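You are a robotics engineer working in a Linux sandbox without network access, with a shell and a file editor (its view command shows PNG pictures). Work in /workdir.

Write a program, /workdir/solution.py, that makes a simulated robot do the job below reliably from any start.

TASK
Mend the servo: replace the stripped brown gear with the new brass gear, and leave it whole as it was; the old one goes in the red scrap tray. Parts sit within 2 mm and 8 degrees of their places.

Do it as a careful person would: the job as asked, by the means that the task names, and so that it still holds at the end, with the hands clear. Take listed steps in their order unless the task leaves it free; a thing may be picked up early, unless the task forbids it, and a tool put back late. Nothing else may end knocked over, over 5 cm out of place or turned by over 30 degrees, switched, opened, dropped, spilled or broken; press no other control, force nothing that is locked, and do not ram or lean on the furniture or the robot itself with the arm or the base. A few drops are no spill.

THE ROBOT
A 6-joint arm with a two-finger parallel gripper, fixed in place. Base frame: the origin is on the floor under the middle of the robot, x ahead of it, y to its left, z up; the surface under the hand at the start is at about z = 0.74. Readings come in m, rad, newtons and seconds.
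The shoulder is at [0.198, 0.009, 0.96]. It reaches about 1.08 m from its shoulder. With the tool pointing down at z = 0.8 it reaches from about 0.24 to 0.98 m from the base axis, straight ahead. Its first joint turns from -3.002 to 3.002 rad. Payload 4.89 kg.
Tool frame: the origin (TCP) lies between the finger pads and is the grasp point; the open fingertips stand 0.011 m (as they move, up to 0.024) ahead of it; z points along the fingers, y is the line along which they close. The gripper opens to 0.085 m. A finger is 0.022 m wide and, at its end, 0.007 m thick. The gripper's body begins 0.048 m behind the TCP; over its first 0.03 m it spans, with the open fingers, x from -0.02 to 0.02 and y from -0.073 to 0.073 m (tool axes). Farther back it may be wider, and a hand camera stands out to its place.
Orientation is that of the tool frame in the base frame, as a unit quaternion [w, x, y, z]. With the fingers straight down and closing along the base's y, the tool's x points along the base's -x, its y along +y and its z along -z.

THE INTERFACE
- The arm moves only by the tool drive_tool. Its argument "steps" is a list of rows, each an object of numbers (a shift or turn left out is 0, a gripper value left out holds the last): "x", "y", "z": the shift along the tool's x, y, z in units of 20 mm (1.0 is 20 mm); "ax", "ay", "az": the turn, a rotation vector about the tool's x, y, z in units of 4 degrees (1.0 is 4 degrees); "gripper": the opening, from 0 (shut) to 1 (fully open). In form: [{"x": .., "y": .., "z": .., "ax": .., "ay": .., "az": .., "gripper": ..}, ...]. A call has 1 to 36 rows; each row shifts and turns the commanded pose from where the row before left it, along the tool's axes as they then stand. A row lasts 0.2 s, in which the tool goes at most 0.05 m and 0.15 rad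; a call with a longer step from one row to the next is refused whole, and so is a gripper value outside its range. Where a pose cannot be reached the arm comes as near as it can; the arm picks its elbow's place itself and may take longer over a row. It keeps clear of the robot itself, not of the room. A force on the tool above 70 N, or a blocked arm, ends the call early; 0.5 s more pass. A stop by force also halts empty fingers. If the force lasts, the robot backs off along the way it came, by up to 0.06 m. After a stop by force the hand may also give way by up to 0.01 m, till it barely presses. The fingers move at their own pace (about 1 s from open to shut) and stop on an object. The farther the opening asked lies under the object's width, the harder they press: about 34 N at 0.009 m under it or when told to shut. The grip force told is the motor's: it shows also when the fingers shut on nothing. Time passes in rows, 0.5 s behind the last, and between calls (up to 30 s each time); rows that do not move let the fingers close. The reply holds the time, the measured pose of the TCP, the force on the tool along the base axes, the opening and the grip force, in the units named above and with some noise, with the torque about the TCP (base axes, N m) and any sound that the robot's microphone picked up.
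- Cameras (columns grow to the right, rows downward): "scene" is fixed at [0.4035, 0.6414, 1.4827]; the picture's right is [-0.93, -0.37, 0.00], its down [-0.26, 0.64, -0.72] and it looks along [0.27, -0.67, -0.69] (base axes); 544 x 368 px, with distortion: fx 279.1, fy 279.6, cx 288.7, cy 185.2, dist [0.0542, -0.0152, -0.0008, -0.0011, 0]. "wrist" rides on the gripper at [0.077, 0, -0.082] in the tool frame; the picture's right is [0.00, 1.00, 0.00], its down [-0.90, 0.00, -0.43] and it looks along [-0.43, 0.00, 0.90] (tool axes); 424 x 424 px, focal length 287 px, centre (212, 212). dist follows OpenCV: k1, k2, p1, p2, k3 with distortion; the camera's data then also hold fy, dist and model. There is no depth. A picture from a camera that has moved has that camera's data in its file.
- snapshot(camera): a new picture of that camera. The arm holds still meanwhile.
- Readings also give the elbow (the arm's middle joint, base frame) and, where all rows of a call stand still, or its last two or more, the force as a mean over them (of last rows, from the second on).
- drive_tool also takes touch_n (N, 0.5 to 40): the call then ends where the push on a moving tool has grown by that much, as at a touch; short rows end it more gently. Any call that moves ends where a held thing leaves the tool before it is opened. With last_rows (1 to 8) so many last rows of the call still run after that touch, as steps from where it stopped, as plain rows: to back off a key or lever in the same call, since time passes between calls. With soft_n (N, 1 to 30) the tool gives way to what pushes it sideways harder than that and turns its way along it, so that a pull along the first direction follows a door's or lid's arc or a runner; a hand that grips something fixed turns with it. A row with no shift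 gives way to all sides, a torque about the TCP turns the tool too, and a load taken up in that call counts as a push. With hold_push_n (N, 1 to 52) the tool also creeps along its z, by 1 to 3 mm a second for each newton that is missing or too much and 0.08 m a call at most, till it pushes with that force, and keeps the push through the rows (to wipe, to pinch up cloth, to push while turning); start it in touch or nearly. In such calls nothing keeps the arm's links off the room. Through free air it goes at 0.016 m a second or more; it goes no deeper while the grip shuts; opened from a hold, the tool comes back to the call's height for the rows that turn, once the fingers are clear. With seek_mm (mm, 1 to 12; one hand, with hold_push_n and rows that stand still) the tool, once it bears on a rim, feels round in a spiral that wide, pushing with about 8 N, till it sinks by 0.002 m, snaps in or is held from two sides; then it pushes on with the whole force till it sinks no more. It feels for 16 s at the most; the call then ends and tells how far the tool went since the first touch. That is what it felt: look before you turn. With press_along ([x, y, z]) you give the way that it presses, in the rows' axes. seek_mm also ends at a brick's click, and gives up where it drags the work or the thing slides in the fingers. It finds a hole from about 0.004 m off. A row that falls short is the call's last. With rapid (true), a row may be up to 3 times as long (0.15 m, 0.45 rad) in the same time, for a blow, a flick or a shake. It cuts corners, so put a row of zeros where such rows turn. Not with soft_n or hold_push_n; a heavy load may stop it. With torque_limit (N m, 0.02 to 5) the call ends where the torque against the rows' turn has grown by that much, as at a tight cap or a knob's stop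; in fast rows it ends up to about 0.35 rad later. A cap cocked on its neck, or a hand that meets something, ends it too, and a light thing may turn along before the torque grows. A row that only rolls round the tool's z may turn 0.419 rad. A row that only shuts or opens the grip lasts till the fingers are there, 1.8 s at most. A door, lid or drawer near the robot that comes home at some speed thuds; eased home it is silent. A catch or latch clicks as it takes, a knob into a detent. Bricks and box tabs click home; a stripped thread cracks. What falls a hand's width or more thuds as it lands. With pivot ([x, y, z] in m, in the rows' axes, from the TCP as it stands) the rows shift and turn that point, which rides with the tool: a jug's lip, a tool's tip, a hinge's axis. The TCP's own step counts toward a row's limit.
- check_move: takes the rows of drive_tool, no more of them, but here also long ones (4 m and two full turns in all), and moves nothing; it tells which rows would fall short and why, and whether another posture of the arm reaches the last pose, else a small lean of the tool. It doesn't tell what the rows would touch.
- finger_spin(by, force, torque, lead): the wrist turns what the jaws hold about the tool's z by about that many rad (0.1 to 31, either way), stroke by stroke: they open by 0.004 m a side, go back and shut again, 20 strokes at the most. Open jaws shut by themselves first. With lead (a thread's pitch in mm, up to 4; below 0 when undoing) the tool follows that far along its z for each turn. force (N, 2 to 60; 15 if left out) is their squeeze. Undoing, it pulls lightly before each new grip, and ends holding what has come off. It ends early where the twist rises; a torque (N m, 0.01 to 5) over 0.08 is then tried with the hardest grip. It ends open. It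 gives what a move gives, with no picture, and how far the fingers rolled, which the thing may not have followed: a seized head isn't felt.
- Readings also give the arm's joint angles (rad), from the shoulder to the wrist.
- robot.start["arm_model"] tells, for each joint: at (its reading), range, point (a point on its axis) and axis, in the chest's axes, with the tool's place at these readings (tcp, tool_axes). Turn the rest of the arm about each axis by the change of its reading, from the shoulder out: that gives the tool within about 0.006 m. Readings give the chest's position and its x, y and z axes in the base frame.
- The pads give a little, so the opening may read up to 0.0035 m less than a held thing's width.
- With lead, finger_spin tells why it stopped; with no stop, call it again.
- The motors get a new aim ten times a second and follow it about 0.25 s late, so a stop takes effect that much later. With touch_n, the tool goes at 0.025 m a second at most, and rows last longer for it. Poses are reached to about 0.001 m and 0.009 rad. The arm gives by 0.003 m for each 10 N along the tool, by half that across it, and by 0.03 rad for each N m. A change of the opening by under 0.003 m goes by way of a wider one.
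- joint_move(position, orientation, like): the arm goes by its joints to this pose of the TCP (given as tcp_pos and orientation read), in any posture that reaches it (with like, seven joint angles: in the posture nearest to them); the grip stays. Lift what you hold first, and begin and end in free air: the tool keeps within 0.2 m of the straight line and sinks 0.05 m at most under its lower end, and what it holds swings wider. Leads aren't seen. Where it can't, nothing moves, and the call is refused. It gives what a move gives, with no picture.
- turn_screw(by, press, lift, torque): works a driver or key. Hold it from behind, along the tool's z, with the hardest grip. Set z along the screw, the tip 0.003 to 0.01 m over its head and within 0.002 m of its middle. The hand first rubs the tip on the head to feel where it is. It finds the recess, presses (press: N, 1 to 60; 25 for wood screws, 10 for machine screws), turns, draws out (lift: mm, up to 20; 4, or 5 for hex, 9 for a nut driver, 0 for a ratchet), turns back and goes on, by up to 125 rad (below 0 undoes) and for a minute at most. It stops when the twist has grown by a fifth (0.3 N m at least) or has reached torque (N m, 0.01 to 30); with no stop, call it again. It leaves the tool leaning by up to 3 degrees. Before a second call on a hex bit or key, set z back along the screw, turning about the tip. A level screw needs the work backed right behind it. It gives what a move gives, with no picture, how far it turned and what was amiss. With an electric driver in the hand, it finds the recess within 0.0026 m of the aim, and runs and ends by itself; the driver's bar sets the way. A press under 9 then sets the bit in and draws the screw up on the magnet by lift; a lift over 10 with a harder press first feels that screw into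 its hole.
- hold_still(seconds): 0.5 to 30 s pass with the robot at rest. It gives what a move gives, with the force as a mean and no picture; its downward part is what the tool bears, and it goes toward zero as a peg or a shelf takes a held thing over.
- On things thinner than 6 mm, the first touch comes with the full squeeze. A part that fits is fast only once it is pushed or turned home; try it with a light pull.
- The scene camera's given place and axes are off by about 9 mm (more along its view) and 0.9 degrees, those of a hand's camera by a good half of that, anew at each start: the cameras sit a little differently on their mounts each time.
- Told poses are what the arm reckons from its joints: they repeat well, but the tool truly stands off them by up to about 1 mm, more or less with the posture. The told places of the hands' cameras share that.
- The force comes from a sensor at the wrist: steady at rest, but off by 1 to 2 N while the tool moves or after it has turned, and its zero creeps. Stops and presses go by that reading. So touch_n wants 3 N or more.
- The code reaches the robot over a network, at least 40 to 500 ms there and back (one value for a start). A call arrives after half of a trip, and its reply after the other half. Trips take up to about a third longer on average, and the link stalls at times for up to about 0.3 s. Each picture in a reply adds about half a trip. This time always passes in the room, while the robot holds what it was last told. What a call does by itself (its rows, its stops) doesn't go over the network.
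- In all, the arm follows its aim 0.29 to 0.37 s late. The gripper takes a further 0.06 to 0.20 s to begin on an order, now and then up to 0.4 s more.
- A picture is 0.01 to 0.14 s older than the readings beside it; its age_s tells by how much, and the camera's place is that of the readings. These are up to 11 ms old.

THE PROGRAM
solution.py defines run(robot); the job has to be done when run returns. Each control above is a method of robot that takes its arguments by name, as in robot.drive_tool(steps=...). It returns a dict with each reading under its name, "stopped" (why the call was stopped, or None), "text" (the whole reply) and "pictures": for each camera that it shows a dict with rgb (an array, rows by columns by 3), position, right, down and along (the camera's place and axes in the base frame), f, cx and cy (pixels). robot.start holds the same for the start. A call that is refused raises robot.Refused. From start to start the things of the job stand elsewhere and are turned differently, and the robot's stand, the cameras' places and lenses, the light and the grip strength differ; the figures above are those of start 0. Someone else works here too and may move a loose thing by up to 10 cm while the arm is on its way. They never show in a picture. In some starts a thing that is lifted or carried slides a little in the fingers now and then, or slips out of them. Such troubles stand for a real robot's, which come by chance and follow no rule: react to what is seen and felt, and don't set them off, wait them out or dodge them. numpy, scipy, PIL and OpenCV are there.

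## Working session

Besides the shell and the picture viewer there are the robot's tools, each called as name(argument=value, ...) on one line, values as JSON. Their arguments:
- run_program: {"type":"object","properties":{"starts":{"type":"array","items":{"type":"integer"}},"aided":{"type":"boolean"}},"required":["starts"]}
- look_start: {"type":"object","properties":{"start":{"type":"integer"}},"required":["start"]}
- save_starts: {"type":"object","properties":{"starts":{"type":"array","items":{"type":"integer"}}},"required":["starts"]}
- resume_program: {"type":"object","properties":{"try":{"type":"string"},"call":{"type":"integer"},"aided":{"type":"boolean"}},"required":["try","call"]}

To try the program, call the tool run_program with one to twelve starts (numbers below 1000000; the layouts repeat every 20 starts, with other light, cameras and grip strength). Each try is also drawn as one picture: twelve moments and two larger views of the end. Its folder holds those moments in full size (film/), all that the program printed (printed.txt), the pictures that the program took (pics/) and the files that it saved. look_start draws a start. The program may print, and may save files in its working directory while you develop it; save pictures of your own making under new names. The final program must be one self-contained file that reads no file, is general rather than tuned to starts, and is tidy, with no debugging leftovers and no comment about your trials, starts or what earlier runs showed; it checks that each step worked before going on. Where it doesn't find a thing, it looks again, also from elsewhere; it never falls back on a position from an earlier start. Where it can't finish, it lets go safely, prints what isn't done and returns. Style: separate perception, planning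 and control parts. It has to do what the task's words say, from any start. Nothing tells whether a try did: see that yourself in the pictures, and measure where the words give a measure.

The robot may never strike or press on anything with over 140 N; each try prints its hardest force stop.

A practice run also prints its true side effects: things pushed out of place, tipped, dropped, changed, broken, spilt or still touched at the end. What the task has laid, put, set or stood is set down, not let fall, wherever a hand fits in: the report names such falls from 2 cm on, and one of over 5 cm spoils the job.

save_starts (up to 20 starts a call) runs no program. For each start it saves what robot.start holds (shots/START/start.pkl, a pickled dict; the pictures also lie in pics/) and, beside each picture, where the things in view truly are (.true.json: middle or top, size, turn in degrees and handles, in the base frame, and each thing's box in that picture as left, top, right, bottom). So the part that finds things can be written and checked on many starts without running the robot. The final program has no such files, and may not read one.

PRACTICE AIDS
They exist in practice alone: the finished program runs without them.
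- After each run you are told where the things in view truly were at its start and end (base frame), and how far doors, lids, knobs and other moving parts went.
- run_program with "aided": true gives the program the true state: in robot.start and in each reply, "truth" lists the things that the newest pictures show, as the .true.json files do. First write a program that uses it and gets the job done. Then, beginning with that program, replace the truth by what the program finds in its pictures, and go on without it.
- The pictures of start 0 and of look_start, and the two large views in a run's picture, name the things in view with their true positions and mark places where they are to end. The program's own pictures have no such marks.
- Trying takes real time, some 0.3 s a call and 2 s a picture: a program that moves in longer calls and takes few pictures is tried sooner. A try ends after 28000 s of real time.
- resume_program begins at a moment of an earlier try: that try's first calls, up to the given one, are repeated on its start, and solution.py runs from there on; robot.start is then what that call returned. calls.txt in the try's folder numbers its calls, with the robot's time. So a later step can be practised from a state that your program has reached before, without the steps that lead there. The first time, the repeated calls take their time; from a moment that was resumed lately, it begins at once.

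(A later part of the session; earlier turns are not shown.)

```bash
cd /workdir && ls && ls dev src runs | tail -150 && cat dev/build.sh && ls /tmp/x_*.py && cat /tmp/x_tumble.py /tmp/x_full.py
```

```text
dev
pics
runs
shots
solution.py
src
start0
025_start1044
025_start10953
025_start12054
025_start13155
025_start2145
025_start3246
025_start4347
025_start5448
025_start6549
025_start7650
025_start8751
025_start9852
026_start3246
026_start4347
026_start5448
026_start7650
027_start20016
027_start21017
027_start22018
027_start23019
027_start24000
027_start25001
027_start26002
027_start27003
027_start28004
027_start29005
027_start30006
027_start31007
028_start0
028_start1
028_start18
028_start4
028_start7
028_start9
029_start11
029_start14
029_start16
029_start2
029_start3
030_start410008
030_start421029
030_start432050
030_start443071
030_start454092
030_start465113
030_start476134
030_start487155
030_start498176
030_start509197
030_start520218
030_start531239
031_start421029
032_start421029
033_start421029
034_start476134
035_start421029
037_start21017
037_start27003
037_start3246
037_start40
037_start421029
037_start600002
037_start600005
037_start600008
037_start600011
037_start600012
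037_start600015
037_start600018
038_start700000
038_start711021
038_start722042
038_start733063
038_start744084
038_start755105
038_start766126
038_start777147
038_start788168
038_start799189
038_start810210
038_start821231
039_start821231
040_start821231
041_start821231
042_start0
042_start1
042_start10
042_start11
042_start2
042_start3
042_start4
042_start5
042_start6
042_start7
042_start8
042_start9
043_start12
043_start13
043_start14
043_start15
043_start16
043_start17
043_start18
043_start19
044_start821231
045_start700000
045_start711021
045_start766126
045_start777147
045_start788168
045_start810210
045_start821231
046_start700000
046_start711021
046_start777147
046_start810210
046_start821231
047_start821231
048_start810210
049_start821231
050_start810210
051_start821231
052_start810210
053_start0
053_start1
053_start2
053_start3
053_start4
053_start5
053_start6
053_start7
054_start6
055_start0
056_start7
057_start6
058_start10
058_start11
058_start12
058_start13
058_start700000
058_start711021
058_start8
058_start9

src:
a_geometry.py
b_things.py
c_perception.py
d_planning.py
e_control.py
f_job.py
#!/bin/bash
cd /workdir; cat src/[a-f]_*.py > solution.py; [ "$1" = dev ] && cat dev/wrap.py >> solution.py; [ -n "$2" ] && cat $2 >> solution.py; python -c "import solution" ; rm -rf __pycache__; wc -l solution.py
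/tmp/x_drop.py
/tmp/x_find.py
/tmp/x_full.py
/tmp/x_land.py
/tmp/x_map.py
/tmp/x_mv.py
/tmp/x_off.py
/tmp/x_r.py
/tmp/x_rest.py
/tmp/x_tumble.py

# whole job; both small gears are let go on their way until one landing was overturned (3 times at most)
_rng=np.random.default_rng()
_pick=Mender.pick; _drops=Counter()
def _tr(part): return [t for t in _T.values() if part.name.split()[0] in t['name']][0]
def _pick2(self,part,*a):
    b,arm=self.bench,self.arm
    r=_pick(self,part,*a)
    if r and part in (BROWN_GEAR,BRASS_GEAR) and _drops[part]<3:
        _drops[part]+=1
        arm.move(arm.aim.at_height(b.table_z+CARRY_HEIGHT),step=25*MM,rest=0)
        to=b.poses[TRAY if part is BROWN_GEAR else SERVO].p
        goal=Pose(to,arm.aim.R).at_height(arm.aim.p[2])
        rows=path_rows(arm.aim,goal,35*MM)
        k=int(_rng.integers(0,max(1,len(rows)-3)))
        rows[k]=dict(rows[k],gripper=(part.width+8*MM)/FULL_OPENING)
        arm.holding=False; arm.drive(rows+[{}]*2,goal); arm.open(0); arm.holding=True
        t=_tr(part)
        if t['tilt']>90: _drops[part]=3
        _notes.append(f"DROP {part.name[:5]} {t['tilt']} z{t['centre'][2]}")
        arm.rise(0.001)
    return r
Mender.pick=_pick2
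_ff=Scout.find_fallen
def _ff2(s,p):
    r=_ff(s,p); t=_tr(p); _notes.append(f"{_s(r[0].shape)[-3:]}={t['tilt']}"); return r
Scout.find_fallen=_ff2
_STEPS=(); _WATCH=('pick','insert','lower','press','set_down')

# whole job; each part is let go once over the servo and noticed further on, and each laid part's place is falsified once
_rng=np.random.default_rng()
_pick=Mender.pick; _first=set()
def _pick2(self,part):
    b,arm=self.bench,self.arm; seated=part in b.seated
    new=(part,seated) not in _first; _first.add((part,seated))
    if new and not seated:
        for _ in range(50):
            q=b.poses[part].shifted(_rng.uniform(.05,.1)*heading(_rng.uniform(0,6.28)))
            if all(level_distance(q.p,o.p)>.09 for t,o in b.poses.items() if t is not part) and np.hypot(*q.p[:2])<np.hypot(*b.poses[part].p[:2])+.02:
                b.poses[part]=q; _notes.append('MOVE '+part.name); break
    r=_pick(self,part)
    if r and seated and new and part is GREY_GEAR:
        arm.move(arm.aim.shifted(_rng.uniform(0,.015)*UP))
        arm.open(part.width+6*MM); arm.move(arm.aim.shifted(0.03*UP),arm.aim.shifted(0.03*UP+0.03*heading(homeward(arm.aim.p)))); arm.open(0); arm.holding=True
        t=[t for t in _T.values() if part.name.split()[0] in t['name']][0]
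        _notes.append(f"DROP {part.name} tilt {t['tilt']}")
        arm.rise(0.001)
    return r
Mender.pick=_pick2
_STEPS=(); _WATCH=('pick','insert','lower','press','set_down')
```

```bash
cd /workdir && wc -l src/*.py && cat src/a_*.py src/b_*.py
```

```text
  184 src/a_geometry.py
  126 src/b_things.py
  317 src/c_perception.py
  136 src/d_planning.py
  137 src/e_control.py
  441 src/f_job.py
 1341 total
"""Mend the servo: swap its stripped gear for the new brass one and close it up again.

Wheel, cover and output gear (with the bearing left on it) are laid on the table, the worn
gear goes into the scrap tray, and the new gear and the other parts are fitted in reverse order.

Sections: geometry, the things of the job, perception, planning, control, the job.
Lengths are in metres, except in the descriptions of shapes, which are in millimetres.
"""
from collections import Counter
from contextlib import suppress
from dataclasses import dataclass, replace
from functools import cached_property
from itertools import chain

import cv2
import numpy as np
from scipy.optimize import least_squares
from scipy.spatial.transform import Rotation

# ======================================================================================
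# Geometry
# ======================================================================================

MM = 1e-3
DEG = np.pi / 180
UP = np.array([0.0, 0.0, 1.0])


def rotation(vector):
    return Rotation.from_rotvec(vector).as_matrix()


def rotation_vector(matrix):
    return Rotation.from_matrix(matrix).as_rotvec()


def wrap(angle, period=2 * np.pi):
    return (angle + period / 2) % period - period / 2


def heading(angle):
    """Level unit vector(s) at the given angle(s) from the x axis."""
    return np.stack([np.cos(angle), np.sin(angle), np.zeros_like(angle)], -1)


def level_distance(a, b):
    return np.linalg.norm(np.asarray(a)[..., :2] - np.asarray(b)[..., :2], axis=-1)


class Pose:
    """A place p and axes R (as columns)."""

    def __init__(self, p=(0, 0, 0), R=np.eye(3)):
        self.p, self.R = np.array(p, float), np.array(R, float)

    @classmethod
    def upright(cls, p, yaw=0.0):
        return cls(p, rotation(yaw * UP))

    @classmethod
    def downward(cls, p, yaw):
        """A tool pose with the fingers down and the x axis, the camera's side, at yaw."""
        return cls(p, rotation(yaw * UP) @ np.diag([1.0, -1.0, -1.0]))

    def __matmul__(self, other):
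        return Pose(self.outer(other.p), self.R @ other.R)

    def inverse(self):
        return Pose(-self.p @ self.R, self.R.T)

    def outer(self, points):
        return np.asarray(points) @ self.R.T + self.p

    def inner(self, points):
        return (np.asarray(points) - self.p) @ self.R

    def shifted(self, shift):
        return Pose(self.p + shift, self.R)

    def at_height(self, z):
        return Pose([self.p[0], self.p[1], z], self.R)

    def turned(self, vector, about=None):
        about = self.p if about is None else about
        turn = rotation(vector)
        return Pose(about + turn @ (self.p - about), turn @ self.R)

    @property
    def yaw(self):
        return np.arctan2(self.R[1, 0], self.R[0, 0])


class Box:
    def __init__(self, x, y, z):
        self.low, self.high = np.sort(np.array([x, y, z], float)).T * MM

    def distance(self, points):
        """How far points lie outside, negative within."""
        return np.maximum(self.low - points, points - self.high).max(-1)

    def points(self, spacing=6 * MM):
        axes = [np.linspace(a, b, int((b - a) / spacing) + 2) for a, b in zip(self.low, self.high)]
        return np.stack(np.meshgrid(*axes), -1).reshape(-1, 3)


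class Cylinder:
    def __init__(self, radius, z):
        self.radius, self.z = radius * MM, np.array(z) * MM

    def distance(self, points):
        radial = np.hypot(points[..., 0], points[..., 1]) - self.radius
        return np.maximum(radial, np.maximum(self.z[0] - points[..., 2], points[..., 2] - self.z[1]))

    def points(self):
        rim = self.radius * heading(np.arange(0, 360, 15) * DEG)
        return np.concatenate([rim + z * UP for z in self.z])


# Which colour mix is stronger inside an outline than outside it; ANY takes any contrast.
ANY, DARK, RED, BLUE = (0, 0, 0), (-0.8, -0.2, 0), (0.8, -1.6, 0.8), (-0.8, 0, 0.8)
NAVY, NOT_NAVY = (-1.2, 0, 0.7), (1.2, 0, -0.7)
# An outline shows always, or only where the wall that it bounds faces to or from the camera.
ALWAYS, NEAR_SIDE, FAR_SIDE = 0, 1, -1


@dataclass
class Outline:
    """Points on an edge of a thing, with their outward directions."""
    points: np.ndarray
    outward: np.ndarray
    size: float             # half the width of what it bounds
    colour: tuple
    side: int = ALWAYS
    blur: float = 0.5       # how sharply it shows, in pixels
    share: float = 1.0      # how much it counts among the thing's outlines


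def circles(radius, z, colour, centres=((0, 0, 0),), size=None, **style):
    outward = heading(np.linspace(0, 2 * np.pi, int(8 + 3 * radius) // 2 * 2, endpoint=False))
    points = np.concatenate([centre + radius * outward + z * UP for centre in centres])
    return Outline(points * MM, np.tile(outward, (len(centres), 1)), (size or radius) * MM, colour, **style)


def rectangle(length, width, z, colour, **style):
    points, outward = [], []
    for quarter, (reach, span) in enumerate([(length, width), (width, length)] * 2):
        out, along = heading(quarter * np.pi / 2), heading((quarter + 1) * np.pi / 2)
        for step in np.linspace(-0.44, 0.44, 20):
            points.append(out * reach / 2 + along * span * step + z * UP)
            outward.append(out)
    return Outline(np.array(points) * MM, np.array(outward), width / 2 * MM, colour, **style)


class Shape:
    """A thing's solids and the outlines by which it is seen, placed by `lie`. Its origin is amid its foot."""

    def __init__(self, solids, outlines=(), period=0.0, lie=Pose()):
        self.solids, self.period, self.lie = solids, period, lie
        if outlines:
            counts = [len(o.points) for o in outlines]
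            self.points = lie.outer(np.concatenate([o.points for o in outlines]))
            self.outward = np.concatenate([o.outward for o in outlines]) @ lie.R.T
            self.colour = np.repeat([o.colour for o in outlines], counts, 0).astype(np.float32)
            self.size = np.repeat([o.size for o in outlines], counts)
            self.side = np.repeat([o.side for o in outlines], counts)
            self.blur = np.repeat([o.blur for o in outlines], counts)
            self.share = np.repeat([o.share / n for o, n in zip(outlines, counts)], counts)
            self.radius = np.hypot(*self.points.T[:2]).max()
            self.middle = self.points[:, 2].mean() * UP

    def distance(self, points):
        points = self.lie.inner(points)
        return np.min([solid.distance(points) for solid in self.solids], 0)

    def body(self):
        return self.lie.outer(np.concatenate([solid.points() for solid in self.solids]))


def like_turned(pose, shape, yaw):
    """Of the poses in which a shape looks the same, the one whose yaw is nearest to the given one."""
    turn = wrap(yaw - pose.yaw)
    return pose.turned((turn - (wrap(turn, shape.period) if shape.period else 0)) * UP)


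# ======================================================================================
# The things of the job
# ======================================================================================

NOMINAL_TABLE_Z = 0.74
FULL_OPENING = 0.085


def fingertip_reach(gap):
    """How far the fingertips stand ahead of the TCP at an opening."""
    return np.interp(gap / MM, [0, 10, 22, 34, 45, 60, 85], [24.2, 24.5, 24.3, 23.5, 22, 19.1, 10.9]) * MM


def hand_shape(gap):
    """Fingers, linkage, body and camera in the tool frame."""
    half, tip = gap / 2 / MM, fingertip_reach(gap) / MM
    solids = [Box((-40, 40), (-45, 45), (-140, -78)), Box((-20, 20), (-73, 73), (-78, -48))]
    for side in (-1, 1):
        solids += [Box((-11.5, 11.5), (side * half, side * (half + 8)), (tip - 18, tip)),
                   Box((-12, 12), (side * half, side * (half + 17)), (tip - 38, tip - 18)),
                   Box((-20, 20), (side * (half - 2), side * (0.6 * half + 48)), (-48, tip - 38))]
    return Shape(solids)


CAMERA_BODY = Box((40, 105), (-35, 35), (-125, -68))

PLATE_OUTLINE = rectangle(119.9, 83.9, 11.6, BLUE)
VICE_SOLIDS = [Box((-59, 59), (-41, 41), (0, 11.5)), Box((-41, 41), (-31, 31), (0, 30)),
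               Box((-43, 43), (-15, 15), (0, 51)), Box((-33, 33), (-16, 16), (0, 52.5)),
               Box((-29, 14), (-12, 12), (54, 62))]
OUTPUT_X, MIDDLE_X = -16.0, 0.9

OPEN_SERVO = Shape(VICE_SOLIDS + [Box((-29, 14), (-12, 12), (54, 67)), Box((-19, 3), (-3, 3), (54, 78))],
                   [PLATE_OUTLINE, rectangle(67.5, 33.5, 53.1, RED, side=FAR_SIDE)], 2 * np.pi)
MIDDLE_PIN = Shape([Box((MIDDLE_X - 2.5, MIDDLE_X + 2.5), (-2.5, 2.5), (72, 78))])
CLOSED_SERVO = Shape(VICE_SOLIDS + [Box((-34, 34), (-17, 17), (54, 81))], [PLATE_OUTLINE], np.pi)
SCRAP_TRAY = Shape([Box((-58, 58), (y, y + 2), (0, 29)) for y in (-48, 46)]
                   + [Box((x, x + 2), (-48, 48), (0, 29)) for x in (-58, 56)],
                   [rectangle(120, 100, 30, RED, side=FAR_SIDE, blur=1.5),
                    rectangle(118, 98, 0, RED, side=NEAR_SIDE, blur=2)], np.pi)
TRAY_INSIDE = Box((-50, 50), (-40, 40), (-10, 20))
TRAY_FLOOR, WHEEL_HEIGHT = 4 * MM, 10 * MM

WHEEL = Shape([Cylinder(14, (4.5, 8.8)), Cylinder(7, (0, 4.5))],
              [circles(0.9, 10, DARK, 11.5 * heading(np.arange(8) * 45 * DEG), share=2),
               circles(15, 9.1, RED, side=FAR_SIDE, blur=1), circles(14.5, 3.4, RED, side=NEAR_SIDE, blur=2)],
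              45 * DEG)
COVER = Shape([Box((-33.5, 33.5), (-16.5, 16.5), (0, 27))],
              [rectangle(67.7, 33.7, 27.5, ANY, side=FAR_SIDE), rectangle(68.4, 34.4, 1, ANY, side=NEAR_SIDE)],
              np.pi)
OUTPUT_GEAR = Shape([Cylinder(11, (0, 5.2)), Cylinder(9, (6, 10.2)), Cylinder(5, (11, 16)), Cylinder(4, (16, 23.6))],
                    [circles(1.0, 23.9, DARK, blur=0.3),
                     circles(8.25, 10.6, NAVY, size=1.2), circles(6.3, 10.4, NOT_NAVY, size=1.2, share=0.5),
                     circles(12.3, 5.4, ANY, side=FAR_SIDE, blur=2), circles(12.3, 0, ANY, side=NEAR_SIDE, blur=2)])
GEAR = Shape([Cylinder(11, (0, 2.8)), Cylinder(4.5, (2.8, 11.6))],
             [circles(1.45, 11.9, ANY, blur=0.3, share=0.7),
              circles(12.3, 3, ANY, side=FAR_SIDE, blur=1.5), circles(12.3, 0.2, ANY, side=NEAR_SIDE, blur=1.5)])
GEAR_BACK = [circles(1.45, 0, ANY, blur=0.3, share=0.7),
             circles(12.3, 0, ANY, side=FAR_SIDE, blur=1.5), circles(12.3, 2.8, ANY, side=NEAR_SIDE, blur=1.5)]
GEAR_ON_PINION = Shape(GEAR.solids, GEAR_BACK, 0.0, Pose(12 * MM * UP, rotation([0, 180 * DEG, 0])))
GEAR_ON_RIM = Shape(GEAR.solids, GEAR_BACK, 2 * np.pi, Pose(11.35 * MM * UP, rotation([0, 130 * DEG, 0])))


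def blueness(r, g, b):
    return np.log(b / np.maximum(r, g)).clip(0)


def redness(r, g, b):
    return (r - 2 * g + np.minimum(r, b)).clip(0) / (r + g + b)


def yellowness(r, g, b):
    return 3 * (2 * g - r - b) / (r + g + b)


def darkness(r, g, b):
    return -np.log(r + 0.5 * g)


def greyness(r, g, b):
    return np.log(b) - 1.4 * np.log(r)


@dataclass(eq=False)
class Thing:
    name: str
    shape: Shape
    tint: callable          # the colour measure by which it stands out from what is around it


@dataclass(eq=False)
class Part(Thing):
    seat: tuple             # where its foot belongs on the servo (mm)
    tips: tuple             # where the fingertips go, from its foot (mm)
    width: float            # between the fingers there
    entry: float            # how high over its seat it first meets the servo
    clear: float            # how high over its seat it is free to move sideways
    slack: float            # how far off its seat's height it may appear and still be home
    push: float = 3.5       # the force that takes it home (N)
    grip_turn: float = 0.0  # of the fingers about its axis
    turns: tuple = (0,)     # further turns that give as good a grip when it lies loose (degrees)
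    leans: tuple = ()       # of the hand before and after turning it over, if it has tumbled


ALL_ROUND = (0, 45, -45, 90, -90, 135, -135, 180)
SERVO = Thing("servo", CLOSED_SERVO, blueness)
TRAY = Thing("scrap tray", SCRAP_TRAY, redness)
RED_WHEEL = Part("wheel", WHEEL, redness, seat=(OUTPUT_X, 0, 84), tips=(0, 0, 1.3), width=29 * MM,
                 entry=7 * MM, clear=7 * MM, slack=1.3 * MM, push=5.5, grip_turn=15 * DEG, turns=ALL_ROUND[:5])
BLACK_COVER = Part("cover", COVER, darkness, seat=(0, 0, 54), tips=(0, 0, 5), width=34 * MM,
                   entry=13 * MM, clear=37 * MM, slack=1.3 * MM, push=5.5)
GREY_GEAR = Part("output gear", OUTPUT_GEAR, greyness, seat=(OUTPUT_X, 0, 67), tips=(0, 0, 12), width=9.6 * MM,
                 entry=11 * MM, clear=11 * MM, slack=3 * MM, turns=ALL_ROUND)
BROWN_GEAR = Part("brown gear", GEAR, darkness, seat=(MIDDLE_X, 0, 62), tips=(2, 0, 5), width=8.4 * MM,
                  entry=16 * MM, clear=16 * MM, slack=4.5 * MM, turns=ALL_ROUND)
BRASS_GEAR = replace(BROWN_GEAR, name="brass gear", tint=yellowness)


def lies(part):
    """A part on its foot and, for a small gear, as it may lie after a fall, to be gripped across its disc."""
    if part.shape is not GEAR:
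        return [part]
    tumbled = replace(part, tips=(-5, 0, 5.3), width=23 * MM, leans=(45 * DEG, -25 * DEG))
    return [part, replace(tumbled, shape=GEAR_ON_RIM, turns=(0, 180)), replace(tumbled, shape=GEAR_ON_PINION)]
```

```bash
cd /workdir && cat src/c_*.py src/d_*.py
```

```text
# ======================================================================================
# Perception
# ======================================================================================

FULL_CONTRAST = 0.08    # colour slope per pixel, as a share of the brightness, of a clear edge
WIDEST_SEARCH = 60      # pixels
LEAST_COVERAGE = 0.25   # the share of a shape's outlines that a view has to show
CLEAR_FIT = 0.75        # the score from which a view shows a shape well
GOOD_FIT = 0.65         # the score from which a shape counts as found
FAIR_FIT = 0.55         # the score that is enough where the shape is expected
NEARBY = 0.12           # how far from its last place a thing is still expected


class View:
    """A picture with its camera. `mount` corrects the told pose; `hiders` are (shape, pose)."""

    def __init__(self, picture, mount=Pose(), hiders=()):
        self.rgb = np.asarray(picture["rgb"], np.float32)
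        self.smooth = cv2.GaussianBlur(self.rgb, (0, 0), 0.7)
        axes = np.array([picture["right"], picture["down"], picture["along"]]).T
        self.told = Pose(picture["position"], rotation(rotation_vector(axes)))
        self.camera = self.told @ mount
        self.focal = np.array([picture["f"], picture.get("fy", picture["f"])])
        self.centre = np.array([picture["cx"], picture["cy"]]) - 0.5
        self.hiders = list(hiders)
        if picture.get("dist") is not None:
            matrix = np.diag([*self.focal, 1.0])
            matrix[:2, 2] = self.centre
            self.smooth = cv2.undistort(self.smooth, matrix, np.asarray(picture["dist"], float))

    @cached_property
    def slopes(self):
        """Each colour's change per column and row, as a share of the brightness there."""
        soft = cv2.GaussianBlur(self.smooth, (0, 0), 0.6)
        brightness = cv2.blur(soft.mean(2), (7, 7)) + 25
        slopes = np.array(np.gradient(soft, axis=(1, 0))) / brightness[..., None]
        return np.pad(slopes, [(0, 0), (WIDEST_SEARCH,) * 2, (WIDEST_SEARCH,) * 2, (0, 0)])

    def project(self, points, camera=None):
        seen = (camera or self.camera).inner(points)
        return seen[..., :2] / np.maximum(seen[..., 2:], 1 * MM) * self.focal + self.centre

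    def rays(self, pixels):
        flat = (np.asarray(pixels, float) - self.centre) / self.focal
        return np.concatenate([flat, np.ones_like(flat[..., :1])], -1) @ self.camera.R.T

    def on_level(self, pixels, z):
        rays = self.rays(pixels)
        return self.camera.p + rays * (z - self.camera.p[2]) / np.minimum(rays[..., 2:], -1e-3)

    def frames(self, pixels, margin=3):
        size = np.array(self.rgb.shape[1::-1])
        return ((pixels >= margin) & (pixels <= size - 1 - margin)).all(-1)

    def colours(self, pixels):
        grid = pixels.astype(np.float32)
        return cv2.remap(self.smooth, grid[..., 0], grid[..., 1], cv2.INTER_CUBIC,
                         borderMode=cv2.BORDER_REPLICATE)

    def hidden(self, points, more=()):
        """Which points have a solid between them and the camera."""
        rays = self.camera.p - points
        path = points[:, None] + rays[:, None] * np.linspace(0.01, 0.8, 80)[:, None]
        hidden = np.zeros(len(points), bool)
        for hiders, margin in ((self.hiders, 0.8 * MM), (more, 0)):
            for shape, pose in hiders:
                hidden |= shape.distance(pose.inner(path)).min(1) < margin
        return hidden

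    def silhouette(self, things):
        mask = np.zeros(self.rgb.shape[:2], np.uint8)
        for shape, pose in things:
            for solid in shape.solids:
                points = (pose @ shape.lie).outer(solid.points())
                points = points[self.camera.inner(points)[:, 2] > 0.02]
                if len(points) > 2:
                    hull = cv2.convexHull(np.round(self.project(points) * 8).astype(np.int32))
                    cv2.fillConvexPoly(mask, hull, 1, shift=3)
        return mask


class Edges:
    """The outline points of a shape that a view shows, and the picture's edges near them."""

    def __init__(self, view, shape, pose):
        points, outward = pose.outer(shape.points), shape.outward @ pose.R.T
        rays = view.camera.p - points
        expected = shape.side * (rays * outward).sum(1) >= 0
        resolved = (shape.size * view.focal[0] / np.linalg.norm(rays, axis=1) - 0.5).clip(0.1, 1)
        share = shape.share * resolved
        shown = expected & view.frames(view.project(points)) & ~view.hidden(points, [(shape, pose)])
        self.view, self.shape, self.shown = view, shape, shown
        self.points, self.share, self.colour = shape.points[shown], share[shown], shape.colour[shown]
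        self.coverage = self.share.sum() / share[expected].sum()
        self.place(pose)

    def place(self, pose):
        outward = self.shape.outward[self.shown] * 0.1 * MM
        self.pixels = self.view.project(pose.outer(self.points))
        along = self.view.project(pose.outer(self.points + np.cross(self.shape.lie.R[:, 2], outward))) - self.pixels
        away = self.view.project(pose.outer(self.points + outward)) - self.pixels
        normals = along[:, ::-1] * [1, -1] / np.linalg.norm(along, axis=1, keepdims=True)
        self.normals = normals * np.sign((normals * away).sum(1, keepdims=True))

    def best_shift(self, reach):
        """The score and the shift, within reach pixels, at which the outlines lie best."""
        span = 2 * reach + 1
        scores = np.zeros((span, span), np.float32)
        corners = np.round(self.pixels).astype(int) + WIDEST_SEARCH - reach
        for (column, row), (du, dv), colour, share in zip(corners, self.normals.tolist(), self.colour, self.share):
            across, down = self.view.slopes[:, row:row + span, column:column + span]
            inward = cv2.addWeighted(across, -du, down, -dv, 0)
            if colour.any():
                contrast = cv2.transform(inward, colour[None]).clip(0)
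            else:
                contrast = 0.6 * np.sqrt(cv2.transform(inward * inward, np.ones((1, 3))))
            scores += float(share) * contrast / (contrast + FULL_CONTRAST)
        _, score, _, place = cv2.minMaxLoc(scores)
        return score / self.share.sum(), np.array(place) - reach

    def match(self, reach):
        """Find each point's edge within reach pixels across the outline."""
        steps = np.arange(-reach - 1, reach + 1.01, 0.5)
        profile = self.view.colours(self.pixels[:, None] + self.normals[:, None] * steps[:, None])
        brightness = profile.mean((1, 2))[:, None] + 25
        inward, colour = profile[:, :-2] - profile[:, 2:], self.colour[:, None]
        contrast = np.where(colour.any(-1), (inward * colour).sum(-1), 0.6 * np.linalg.norm(inward, axis=-1))
        contrast /= brightness
        nearness = np.exp(-0.5 * (steps[2:-2] / reach) ** 2)
        peak = (contrast[:, 1:-1] * nearness).argmax(1) + 1
        before, top, after = (contrast[np.arange(len(peak)), peak + k] for k in (-1, 0, 1))
        between = 0.5 * (after - before) / np.maximum(2 * top - before - after, 1e-6)
        self.offsets = steps[peak + 1] + 0.5 * between.clip(-1, 1)
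        self.targets = self.pixels + self.normals * self.offsets[:, None]
        self.strength = (top / FULL_CONTRAST).clip(0, 1)

    def misfit(self, pose, camera=None):
        across = ((self.view.project(pose.outer(self.points), camera) - self.targets) * self.normals).sum(1)
        return across * self.strength / self.shape.blur[self.shown]

    def score(self):
        """The share of the shown outlines that lie on clear edges."""
        near = np.exp(-0.5 * (self.offsets / (0.7 + 0.5 * self.shape.blur[self.shown])) ** 2)
        return float(self.share @ (self.strength * near) / self.share.sum())


def search(view, shape, guess, reach, turns=(0.0,)):
    """The pose near guess, shifted on its level and turned by one of turns, that lies best."""
    middle = guess.outer(shape.middle)
    pixels = min(int(reach * view.focal[0] / np.linalg.norm(middle - view.camera.p)) + 1, WIDEST_SEARCH)
    best_score, best = 0, guess
    for turn in turns:
        pose = guess.turned(turn * UP)
        edges = Edges(view, shape, pose)
        if edges.coverage < LEAST_COVERAGE:
            continue
        score, shift = edges.best_shift(pixels)
        if score > best_score:
            best_score, best = score, pose.shifted(view.on_level(view.project(middle) + shift, middle[2]) - middle)
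    return best


def refine(views, shape, guess, shift, turn, frame=None):
    """Fit a shape's pose to the edges in views; returns the pose and a score from 0 to 1.

    shift (mm) and turn (degrees) tell how far it may be off guess, along and about the axes of frame.
    """
    frame = frame or Pose(guess.p)
    spread = np.concatenate([np.array(shift) * MM, np.array(turn) * DEG])

    def posed(x):
        return guess.turned(frame.R @ (x * spread)[3:], frame.p).shifted(frame.R @ (x * spread)[:3])

    def misfit(x):
        pose = posed(x)
        errors = np.concatenate([e.misfit(pose) for e in edges])
        return np.concatenate([0.5 * errors / (1 + errors ** 2 / 4) ** 0.4, x])

    edges = [Edges(view, shape, guess) for view in views]
    if min(e.coverage for e in edges) < LEAST_COVERAGE:
        return guess, 0.0
    x = np.zeros(6)
    for reach in (3, 2, 2, 2):
        for e in edges:
            e.match(reach)
        x = least_squares(misfit, x, method="lm", max_nfev=60).x
        for e in edges:
            e.place(posed(x))
    for e in edges:
        e.match(2)
    return posed(x), min(e.score() for e in edges)


def calibrate(views, things):
    """Find how the hand camera truly sits, from views of upright things, given as (shape, pose).

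    Returns the mount's correction, the things' poses and each view's score for each thing.
    """
    def unpack(x):
        poses = [pose.shifted([dx, dy, 0]).turned(turn * UP)
                 for (_, pose), (dx, dy, turn) in zip(things, x[6:].reshape(-1, 3))]
        return Pose(x[:3], rotation(x[3:6])), poses

    def misfit(x):
        mount, poses = unpack(x)
        errors = [e.misfit(poses[k], e.view.told @ mount) for k, e in matches]
        return np.concatenate(errors + [x[:3] / (10 * MM), x[3:6] / DEG])

    x = np.zeros(6 + 3 * len(things))
    for reach in (25 * MM, 3 * MM):
        mount, poses = unpack(x)
        matches, scores = [], np.zeros((len(views), len(things)))
        for n, view in enumerate(views):
            view.camera = view.told @ mount
            for k, (shape, _) in enumerate(things):
                pose = search(view, shape, poses[k], reach)
                pose, scores[n, k] = refine([view], shape, pose, (8, 8, 8), (0.5, 0.5, 4))
                if scores[n, k] > 0.5:
                    matches.append((k, Edges(view, shape, pose)))
                    matches[-1][1].match(2)
        x = least_squares(misfit, x, x_scale=MM, loss="soft_l1").x
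    return *unpack(x), scores


def patches(view, thing, z):
    """Places on the level z where something of a thing's size and tint stands out, the clearest first."""
    size = thing.shape.radius * view.focal[0] / (1.15 * (view.camera.p[2] - z))
    tint = thing.tint(*cv2.split(view.smooth.clip(0) + 15))
    tint = (tint - np.median(tint)).clip(0)
    shown = 1 - cv2.dilate(view.silhouette(view.hiders), np.ones((5, 5))).astype(np.float32)
    near, wide = (cv2.GaussianBlur(tint * shown, (0, 0), sigma) / (cv2.GaussianBlur(shown, (0, 0), sigma) + 1e-4)
                  for sigma in (0.5 * size, 1.3 * size))
    contrast = (near - wide) * shown
    window = np.ones((2 * int(size) + 1,) * 2)
    rows, columns = np.nonzero((contrast == cv2.dilate(contrast, window)) & (contrast > 0.005))
    order = np.argsort(-contrast[rows, columns])
    return view.on_level(np.c_[columns, rows][order], z + thing.shape.middle[2]) - thing.shape.middle


def recognise(view, shape, guess, reach, swing=0.0, depth=0.0):
    """The upright pose that fits the view best, and its score.

    It may be off guess by reach on its level, by swing in its turn and by depth in its height.
    """
    swing = min(swing, shape.period / 2)
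    turns = np.linspace(-swing, swing, 2 * round(swing / (6 * DEG)) + 1)
    shift, turn = np.array([3, 3, 0]) + depth / MM, (0, 0, 4 if shape.period else 0)
    pose, score = max((refine([view], shape, start, shift, turn)
                       for start in (search(view, shape, guess, reach, turns), guess)), key=lambda fit: fit[1])
    return like_turned(pose, shape, guess.yaw), score


def triangulate(views, shape, first):
    """Find in the second view what the first shows at the pose first; returns its pose in both and its score."""
    second, _ = recognise(views[1], shape, first, 8 * MM, 24 * DEG)
    across = []
    for view, pose in zip(views, (first, second)):
        ray = pose.outer(shape.middle) - view.camera.p
        across.append(np.eye(3) - np.outer(ray, ray) / (ray @ ray))
    middle = np.linalg.solve(sum(across), sum(a @ view.camera.p for a, view in zip(across, views)))
    return refine(views, shape, Pose(middle - shape.middle, second.R), (2, 2, 2), (0, 0, 3 if shape.period else 0))


def held_pose(view, shape, grip, tool):
    """A held part's pose in the tool frame, seen near grip, where it should be; None if it has slid from there."""
    expected = tool @ grip
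    pose, score = recognise(view, shape, expected, 5 * MM, 24 * DEG, 1 * MM)
    if score < FAIR_FIT or np.linalg.norm(pose.p - expected.p) > 1.8 * MM:
        return None
    expected = expected.turned(wrap(pose.yaw - expected.yaw) * UP)
    pose, _ = refine([view], shape, expected, (0.4, 0.4, 0.8), (0, 0, 2 if shape.period else 0))
    return tool.inverse() @ pose


def is_convincing(pose, score, before):
    return score > (FAIR_FIT if before and level_distance(pose.p, before.p) < NEARBY else GOOD_FIT)


def sightings(view, ways, z, depth, before):
    """Yield in which of its ways and where a thing seems to stand, about at the level z, the likeliest first.

    If it stood somewhere before, go outward from there ring by ring, since far clutter may stand out more.
    """
    places = patches(view, ways[0], z)
    rings = np.digitize(level_distance(places, before.p), [NEARBY, 2 * NEARBY]) if before else np.zeros(len(places))
    for ring in np.unique(rings):
        fits = [(thing, *recognise(view, thing.shape, Pose.upright(place), 0.8 * thing.shape.radius, np.pi, depth))
                for place in places[rings == ring][:4] for thing in ways]
        fits.sort(key=lambda fit: -fit[2])
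        yield from ((thing, pose) for thing, pose, score in fits if is_convincing(pose, score, before))


def is_flat_around(views, place, radius):
    """Whether two views agree on a ring of the table about a place, as they do unless something unknown rises there."""
    places = place + heading(np.arange(0, 360, 3) * DEG) * (radius + np.arange(8, 42, 2) * MM)[:, None, None]
    shown, logs = np.ones(places.shape[:2], np.uint8), []
    for view in views:
        pixels = view.project(places)
        shown &= view.frames(pixels) & ~view.hidden(places.reshape(-1, 3)).reshape(shown.shape)
        logs.append(np.log(view.colours(pixels).clip(0).mean(-1) + 15))
    change = cv2.blur(logs[0] - logs[1], (3, 3))[cv2.erode(shown, np.ones((3, 3))) > 0]
    return len(change) > 0 and np.mean(np.abs(change - np.median(change)) > 0.3) < 0.045


def bare_table(view, centre, reach=0.3, cell=2.5 * MM):
    """Places on the table around centre, and how far the table is seen to be bare around each."""
    steps = np.arange(-reach, reach, cell)
    places = centre + np.stack(np.meshgrid(steps, steps, [0.0]), -1)[:, :, 0]
    pixels = view.project(places)
    logs = np.log(cv2.blur(view.colours(pixels), (3, 3)).clip(0) + 15)
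    shown = view.frames(pixels)
    logs -= np.median(logs[shown & (level_distance(places, centre) < reach / 2)], 0)
    bare = shown & (np.ptp(logs, axis=-1) < 0.2) & (np.abs(logs.mean(-1)) < 0.7)
    room = cv2.distanceTransform(np.pad(bare, 1).astype(np.uint8), cv2.DIST_L2, 5)[1:-1, 1:-1] * cell
    return places[::4, ::4].reshape(-1, 3), room[::4, ::4].ravel()


# ======================================================================================
# Planning
# ======================================================================================

CARRY_HEIGHT = 0.145        # of the TCP over the table: a held part clears the servo
OVERVIEW_HEIGHT = 0.34      # the hand clears all that stands on the table
HOVER = 35 * MM             # how high over a grasp the hand stops to look
FINGER_ROOM = 12 * MM       # how much wider than a part the fingers open
PAD_REACH = 7 * MM          # how far beside their middle the pads still hold a part
WRIST_RANGE = 155 * DEG     # how far the camera's side may turn away from the robot
NUDGES = [np.zeros(3), *MM * heading(np.array([0, 180, 90, 270]) * DEG)]    # of the aim, for each try at a seat


class Bench:
    """What is known of the things on the table."""

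    def __init__(self):
        self.table_z = NOMINAL_TABLE_Z
        self.poses = {}     # of what stands by itself
        self.seated = {RED_WHEEL, BLACK_COVER, GREY_GEAR, BROWN_GEAR}

    def seat(self, part):
        return self.poses[SERVO] @ Pose(np.array(part.seat) * MM)

    def pose(self, thing):
        return self.seat(thing) if thing in self.seated else self.poses[thing]

    def solids(self, but=()):
        known = [*self.poses, *self.seated] if SERVO in self.poses else []
        return [(OPEN_SERVO if thing is SERVO else thing.shape, self.pose(thing))
                for thing in known if thing not in but]


def homeward(place):
    """The yaw at a place that points to the robot."""
    return np.arctan2(-place[1], -place[0])


def wrist_swing(tool):
    return wrap(tool.yaw - homeward(tool.p))


def unwound(tool):
    """The tool pose, turned back as far as the wrist's range needs."""
    return tool.turned((np.clip(wrist_swing(tool), -WRIST_RANGE, WRIST_RANGE) - wrist_swing(tool)) * UP)


def is_taken(place, solids):
    return any(shape.distance(pose.inner(place + 5 * MM * UP)) < 5 * MM for shape, pose in solids)


def within_reach(place):
    return 0.33 < np.hypot(place[0], place[1]) < 0.95


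def drawn_in(tool):
    """The tool pose, taken toward the robot as far as the arm needs at that height."""
    excess = np.hypot(*tool.p[:2]) - np.interp(tool.p[2], [0.8, 0.9, 1.1], [0.96, 0.94, 0.85])
    return tool.shifted(max(excess, 0) * heading(homeward(tool.p)))


def lookouts(centre):
    """Places to look from for a thing that should be near centre."""
    frame = Pose.upright(centre, homeward(centre))
    places = [frame.outer([near, side, 0]) for near, side in
              [(0, 0), (0, 0.2), (0, -0.2), (0.15, 0), (-0.1, 0.1), (-0.1, -0.1), (0.12, 0.35), (0.12, -0.35)]]
    return [place for place in places if within_reach(place)]


def sweep(start):
    """Places to look from on an arc about the robot, beginning at the hand."""
    return [-0.6 * heading(homeward(start) + turn * DEG) for turn in (0, -25, 25, -50, 50)]


def calibration_poses(wheel, table_z):
    """Tool poses that show the servo from several sides and in several parts of the picture."""
    stations = [(70, 0, 0, 130), (35, -40, 40, 130), (0, 0, 0, 210), (0, -50, 0, 130),
                (-35, -40, -40, 130), (-70, 0, 0, 130)]
    return [Pose.downward([*wheel[:2], table_z], homeward(wheel) + turn * DEG) @ Pose(np.array([x, y, -z]) * MM)
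            for turn, x, y, z in stations]


def tipped(part, pose, lean):
    """A part's pose after a turn about its middle and about the line along which the fingers close."""
    return pose.turned(lean * pose.R[:, 1], pose.outer(part.shape.middle))


def grasp_pose(part, pose, lean=0.0):
    """The tool pose that grips a part standing at pose."""
    tcp = np.array(part.tips) * MM + fingertip_reach(part.width) * UP
    return tipped(part, Pose.upright(pose.p, pose.yaw), lean) @ Pose.downward(tcp, np.pi + part.grip_turn)


def clearance(part, pose, solids, lean=0.0):
    """How far the open hand stays from solids when it is about to grip a part at pose."""
    hand = Shape(hand_shape(part.width + FINGER_ROOM).solids + [CAMERA_BODY])
    tool = grasp_pose(part, pose, lean)
    return min((hand.distance(tool.inner(at.outer(shape.body()))).min() for shape, at in solids), default=np.inf)


def hover_pose(part, pose, solids=()):
    """The tool pose over a grasp, raised until the hand is clear of solids."""
    pose = pose.shifted(HOVER * UP)
    while clearance(part, pose, solids) < 8 * MM:
        pose = pose.shifted(10 * MM * UP)
    return grasp_pose(part, pose)


def grasp_offsets(part, pose, solids):
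    """Turns of the hand about a part and slides along the pads that grip it too, the clearest and smallest first."""
    def cost(offset):
        lack = max(8 - clearance(part, pose @ offset, solids) / MM, 0)
        return 0.5 * lack ** 2 + np.linalg.norm(offset.p) / MM + offset.yaw ** 2

    offsets = [Pose.upright(slide * heading(turn * DEG + part.grip_turn), turn * DEG)
               for slide in np.linspace(0, PAD_REACH - part.tips[0] * MM, 3) for turn in part.turns]
    usable = [offset for offset in offsets if abs(wrist_swing(grasp_pose(part, pose @ offset))) < WRIST_RANGE]
    return sorted(usable or offsets, key=cost)


def parking_pose(part, bench, places, room):
    """Where to lay a part: on bare table on the robot's side of the servo, as near as the hand allows."""
    servo = bench.poses[SERVO]
    away = level_distance(places, servo.p)
    fit = (room > max(part.shape.radius + 20 * MM, 45 * MM)) & (away > 0.1)
    fit &= (places - servo.p) @ heading(homeward(servo.p)) > 0.4 * away
    for pose in bench.poses.values():
        fit &= level_distance(places, pose.p) > 75 * MM
    for place in places[fit][np.argsort(away[fit])]:
        pose = Pose.upright(place, homeward(place) + np.pi / 2 if part.leans else servo.yaw)
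        gaps = (clearance(part, pose, bench.solids(), lean) for lean in (0, *part.leans))
        if within_reach(place) and min(gaps) > 20 * MM:
            return pose
    return None
```

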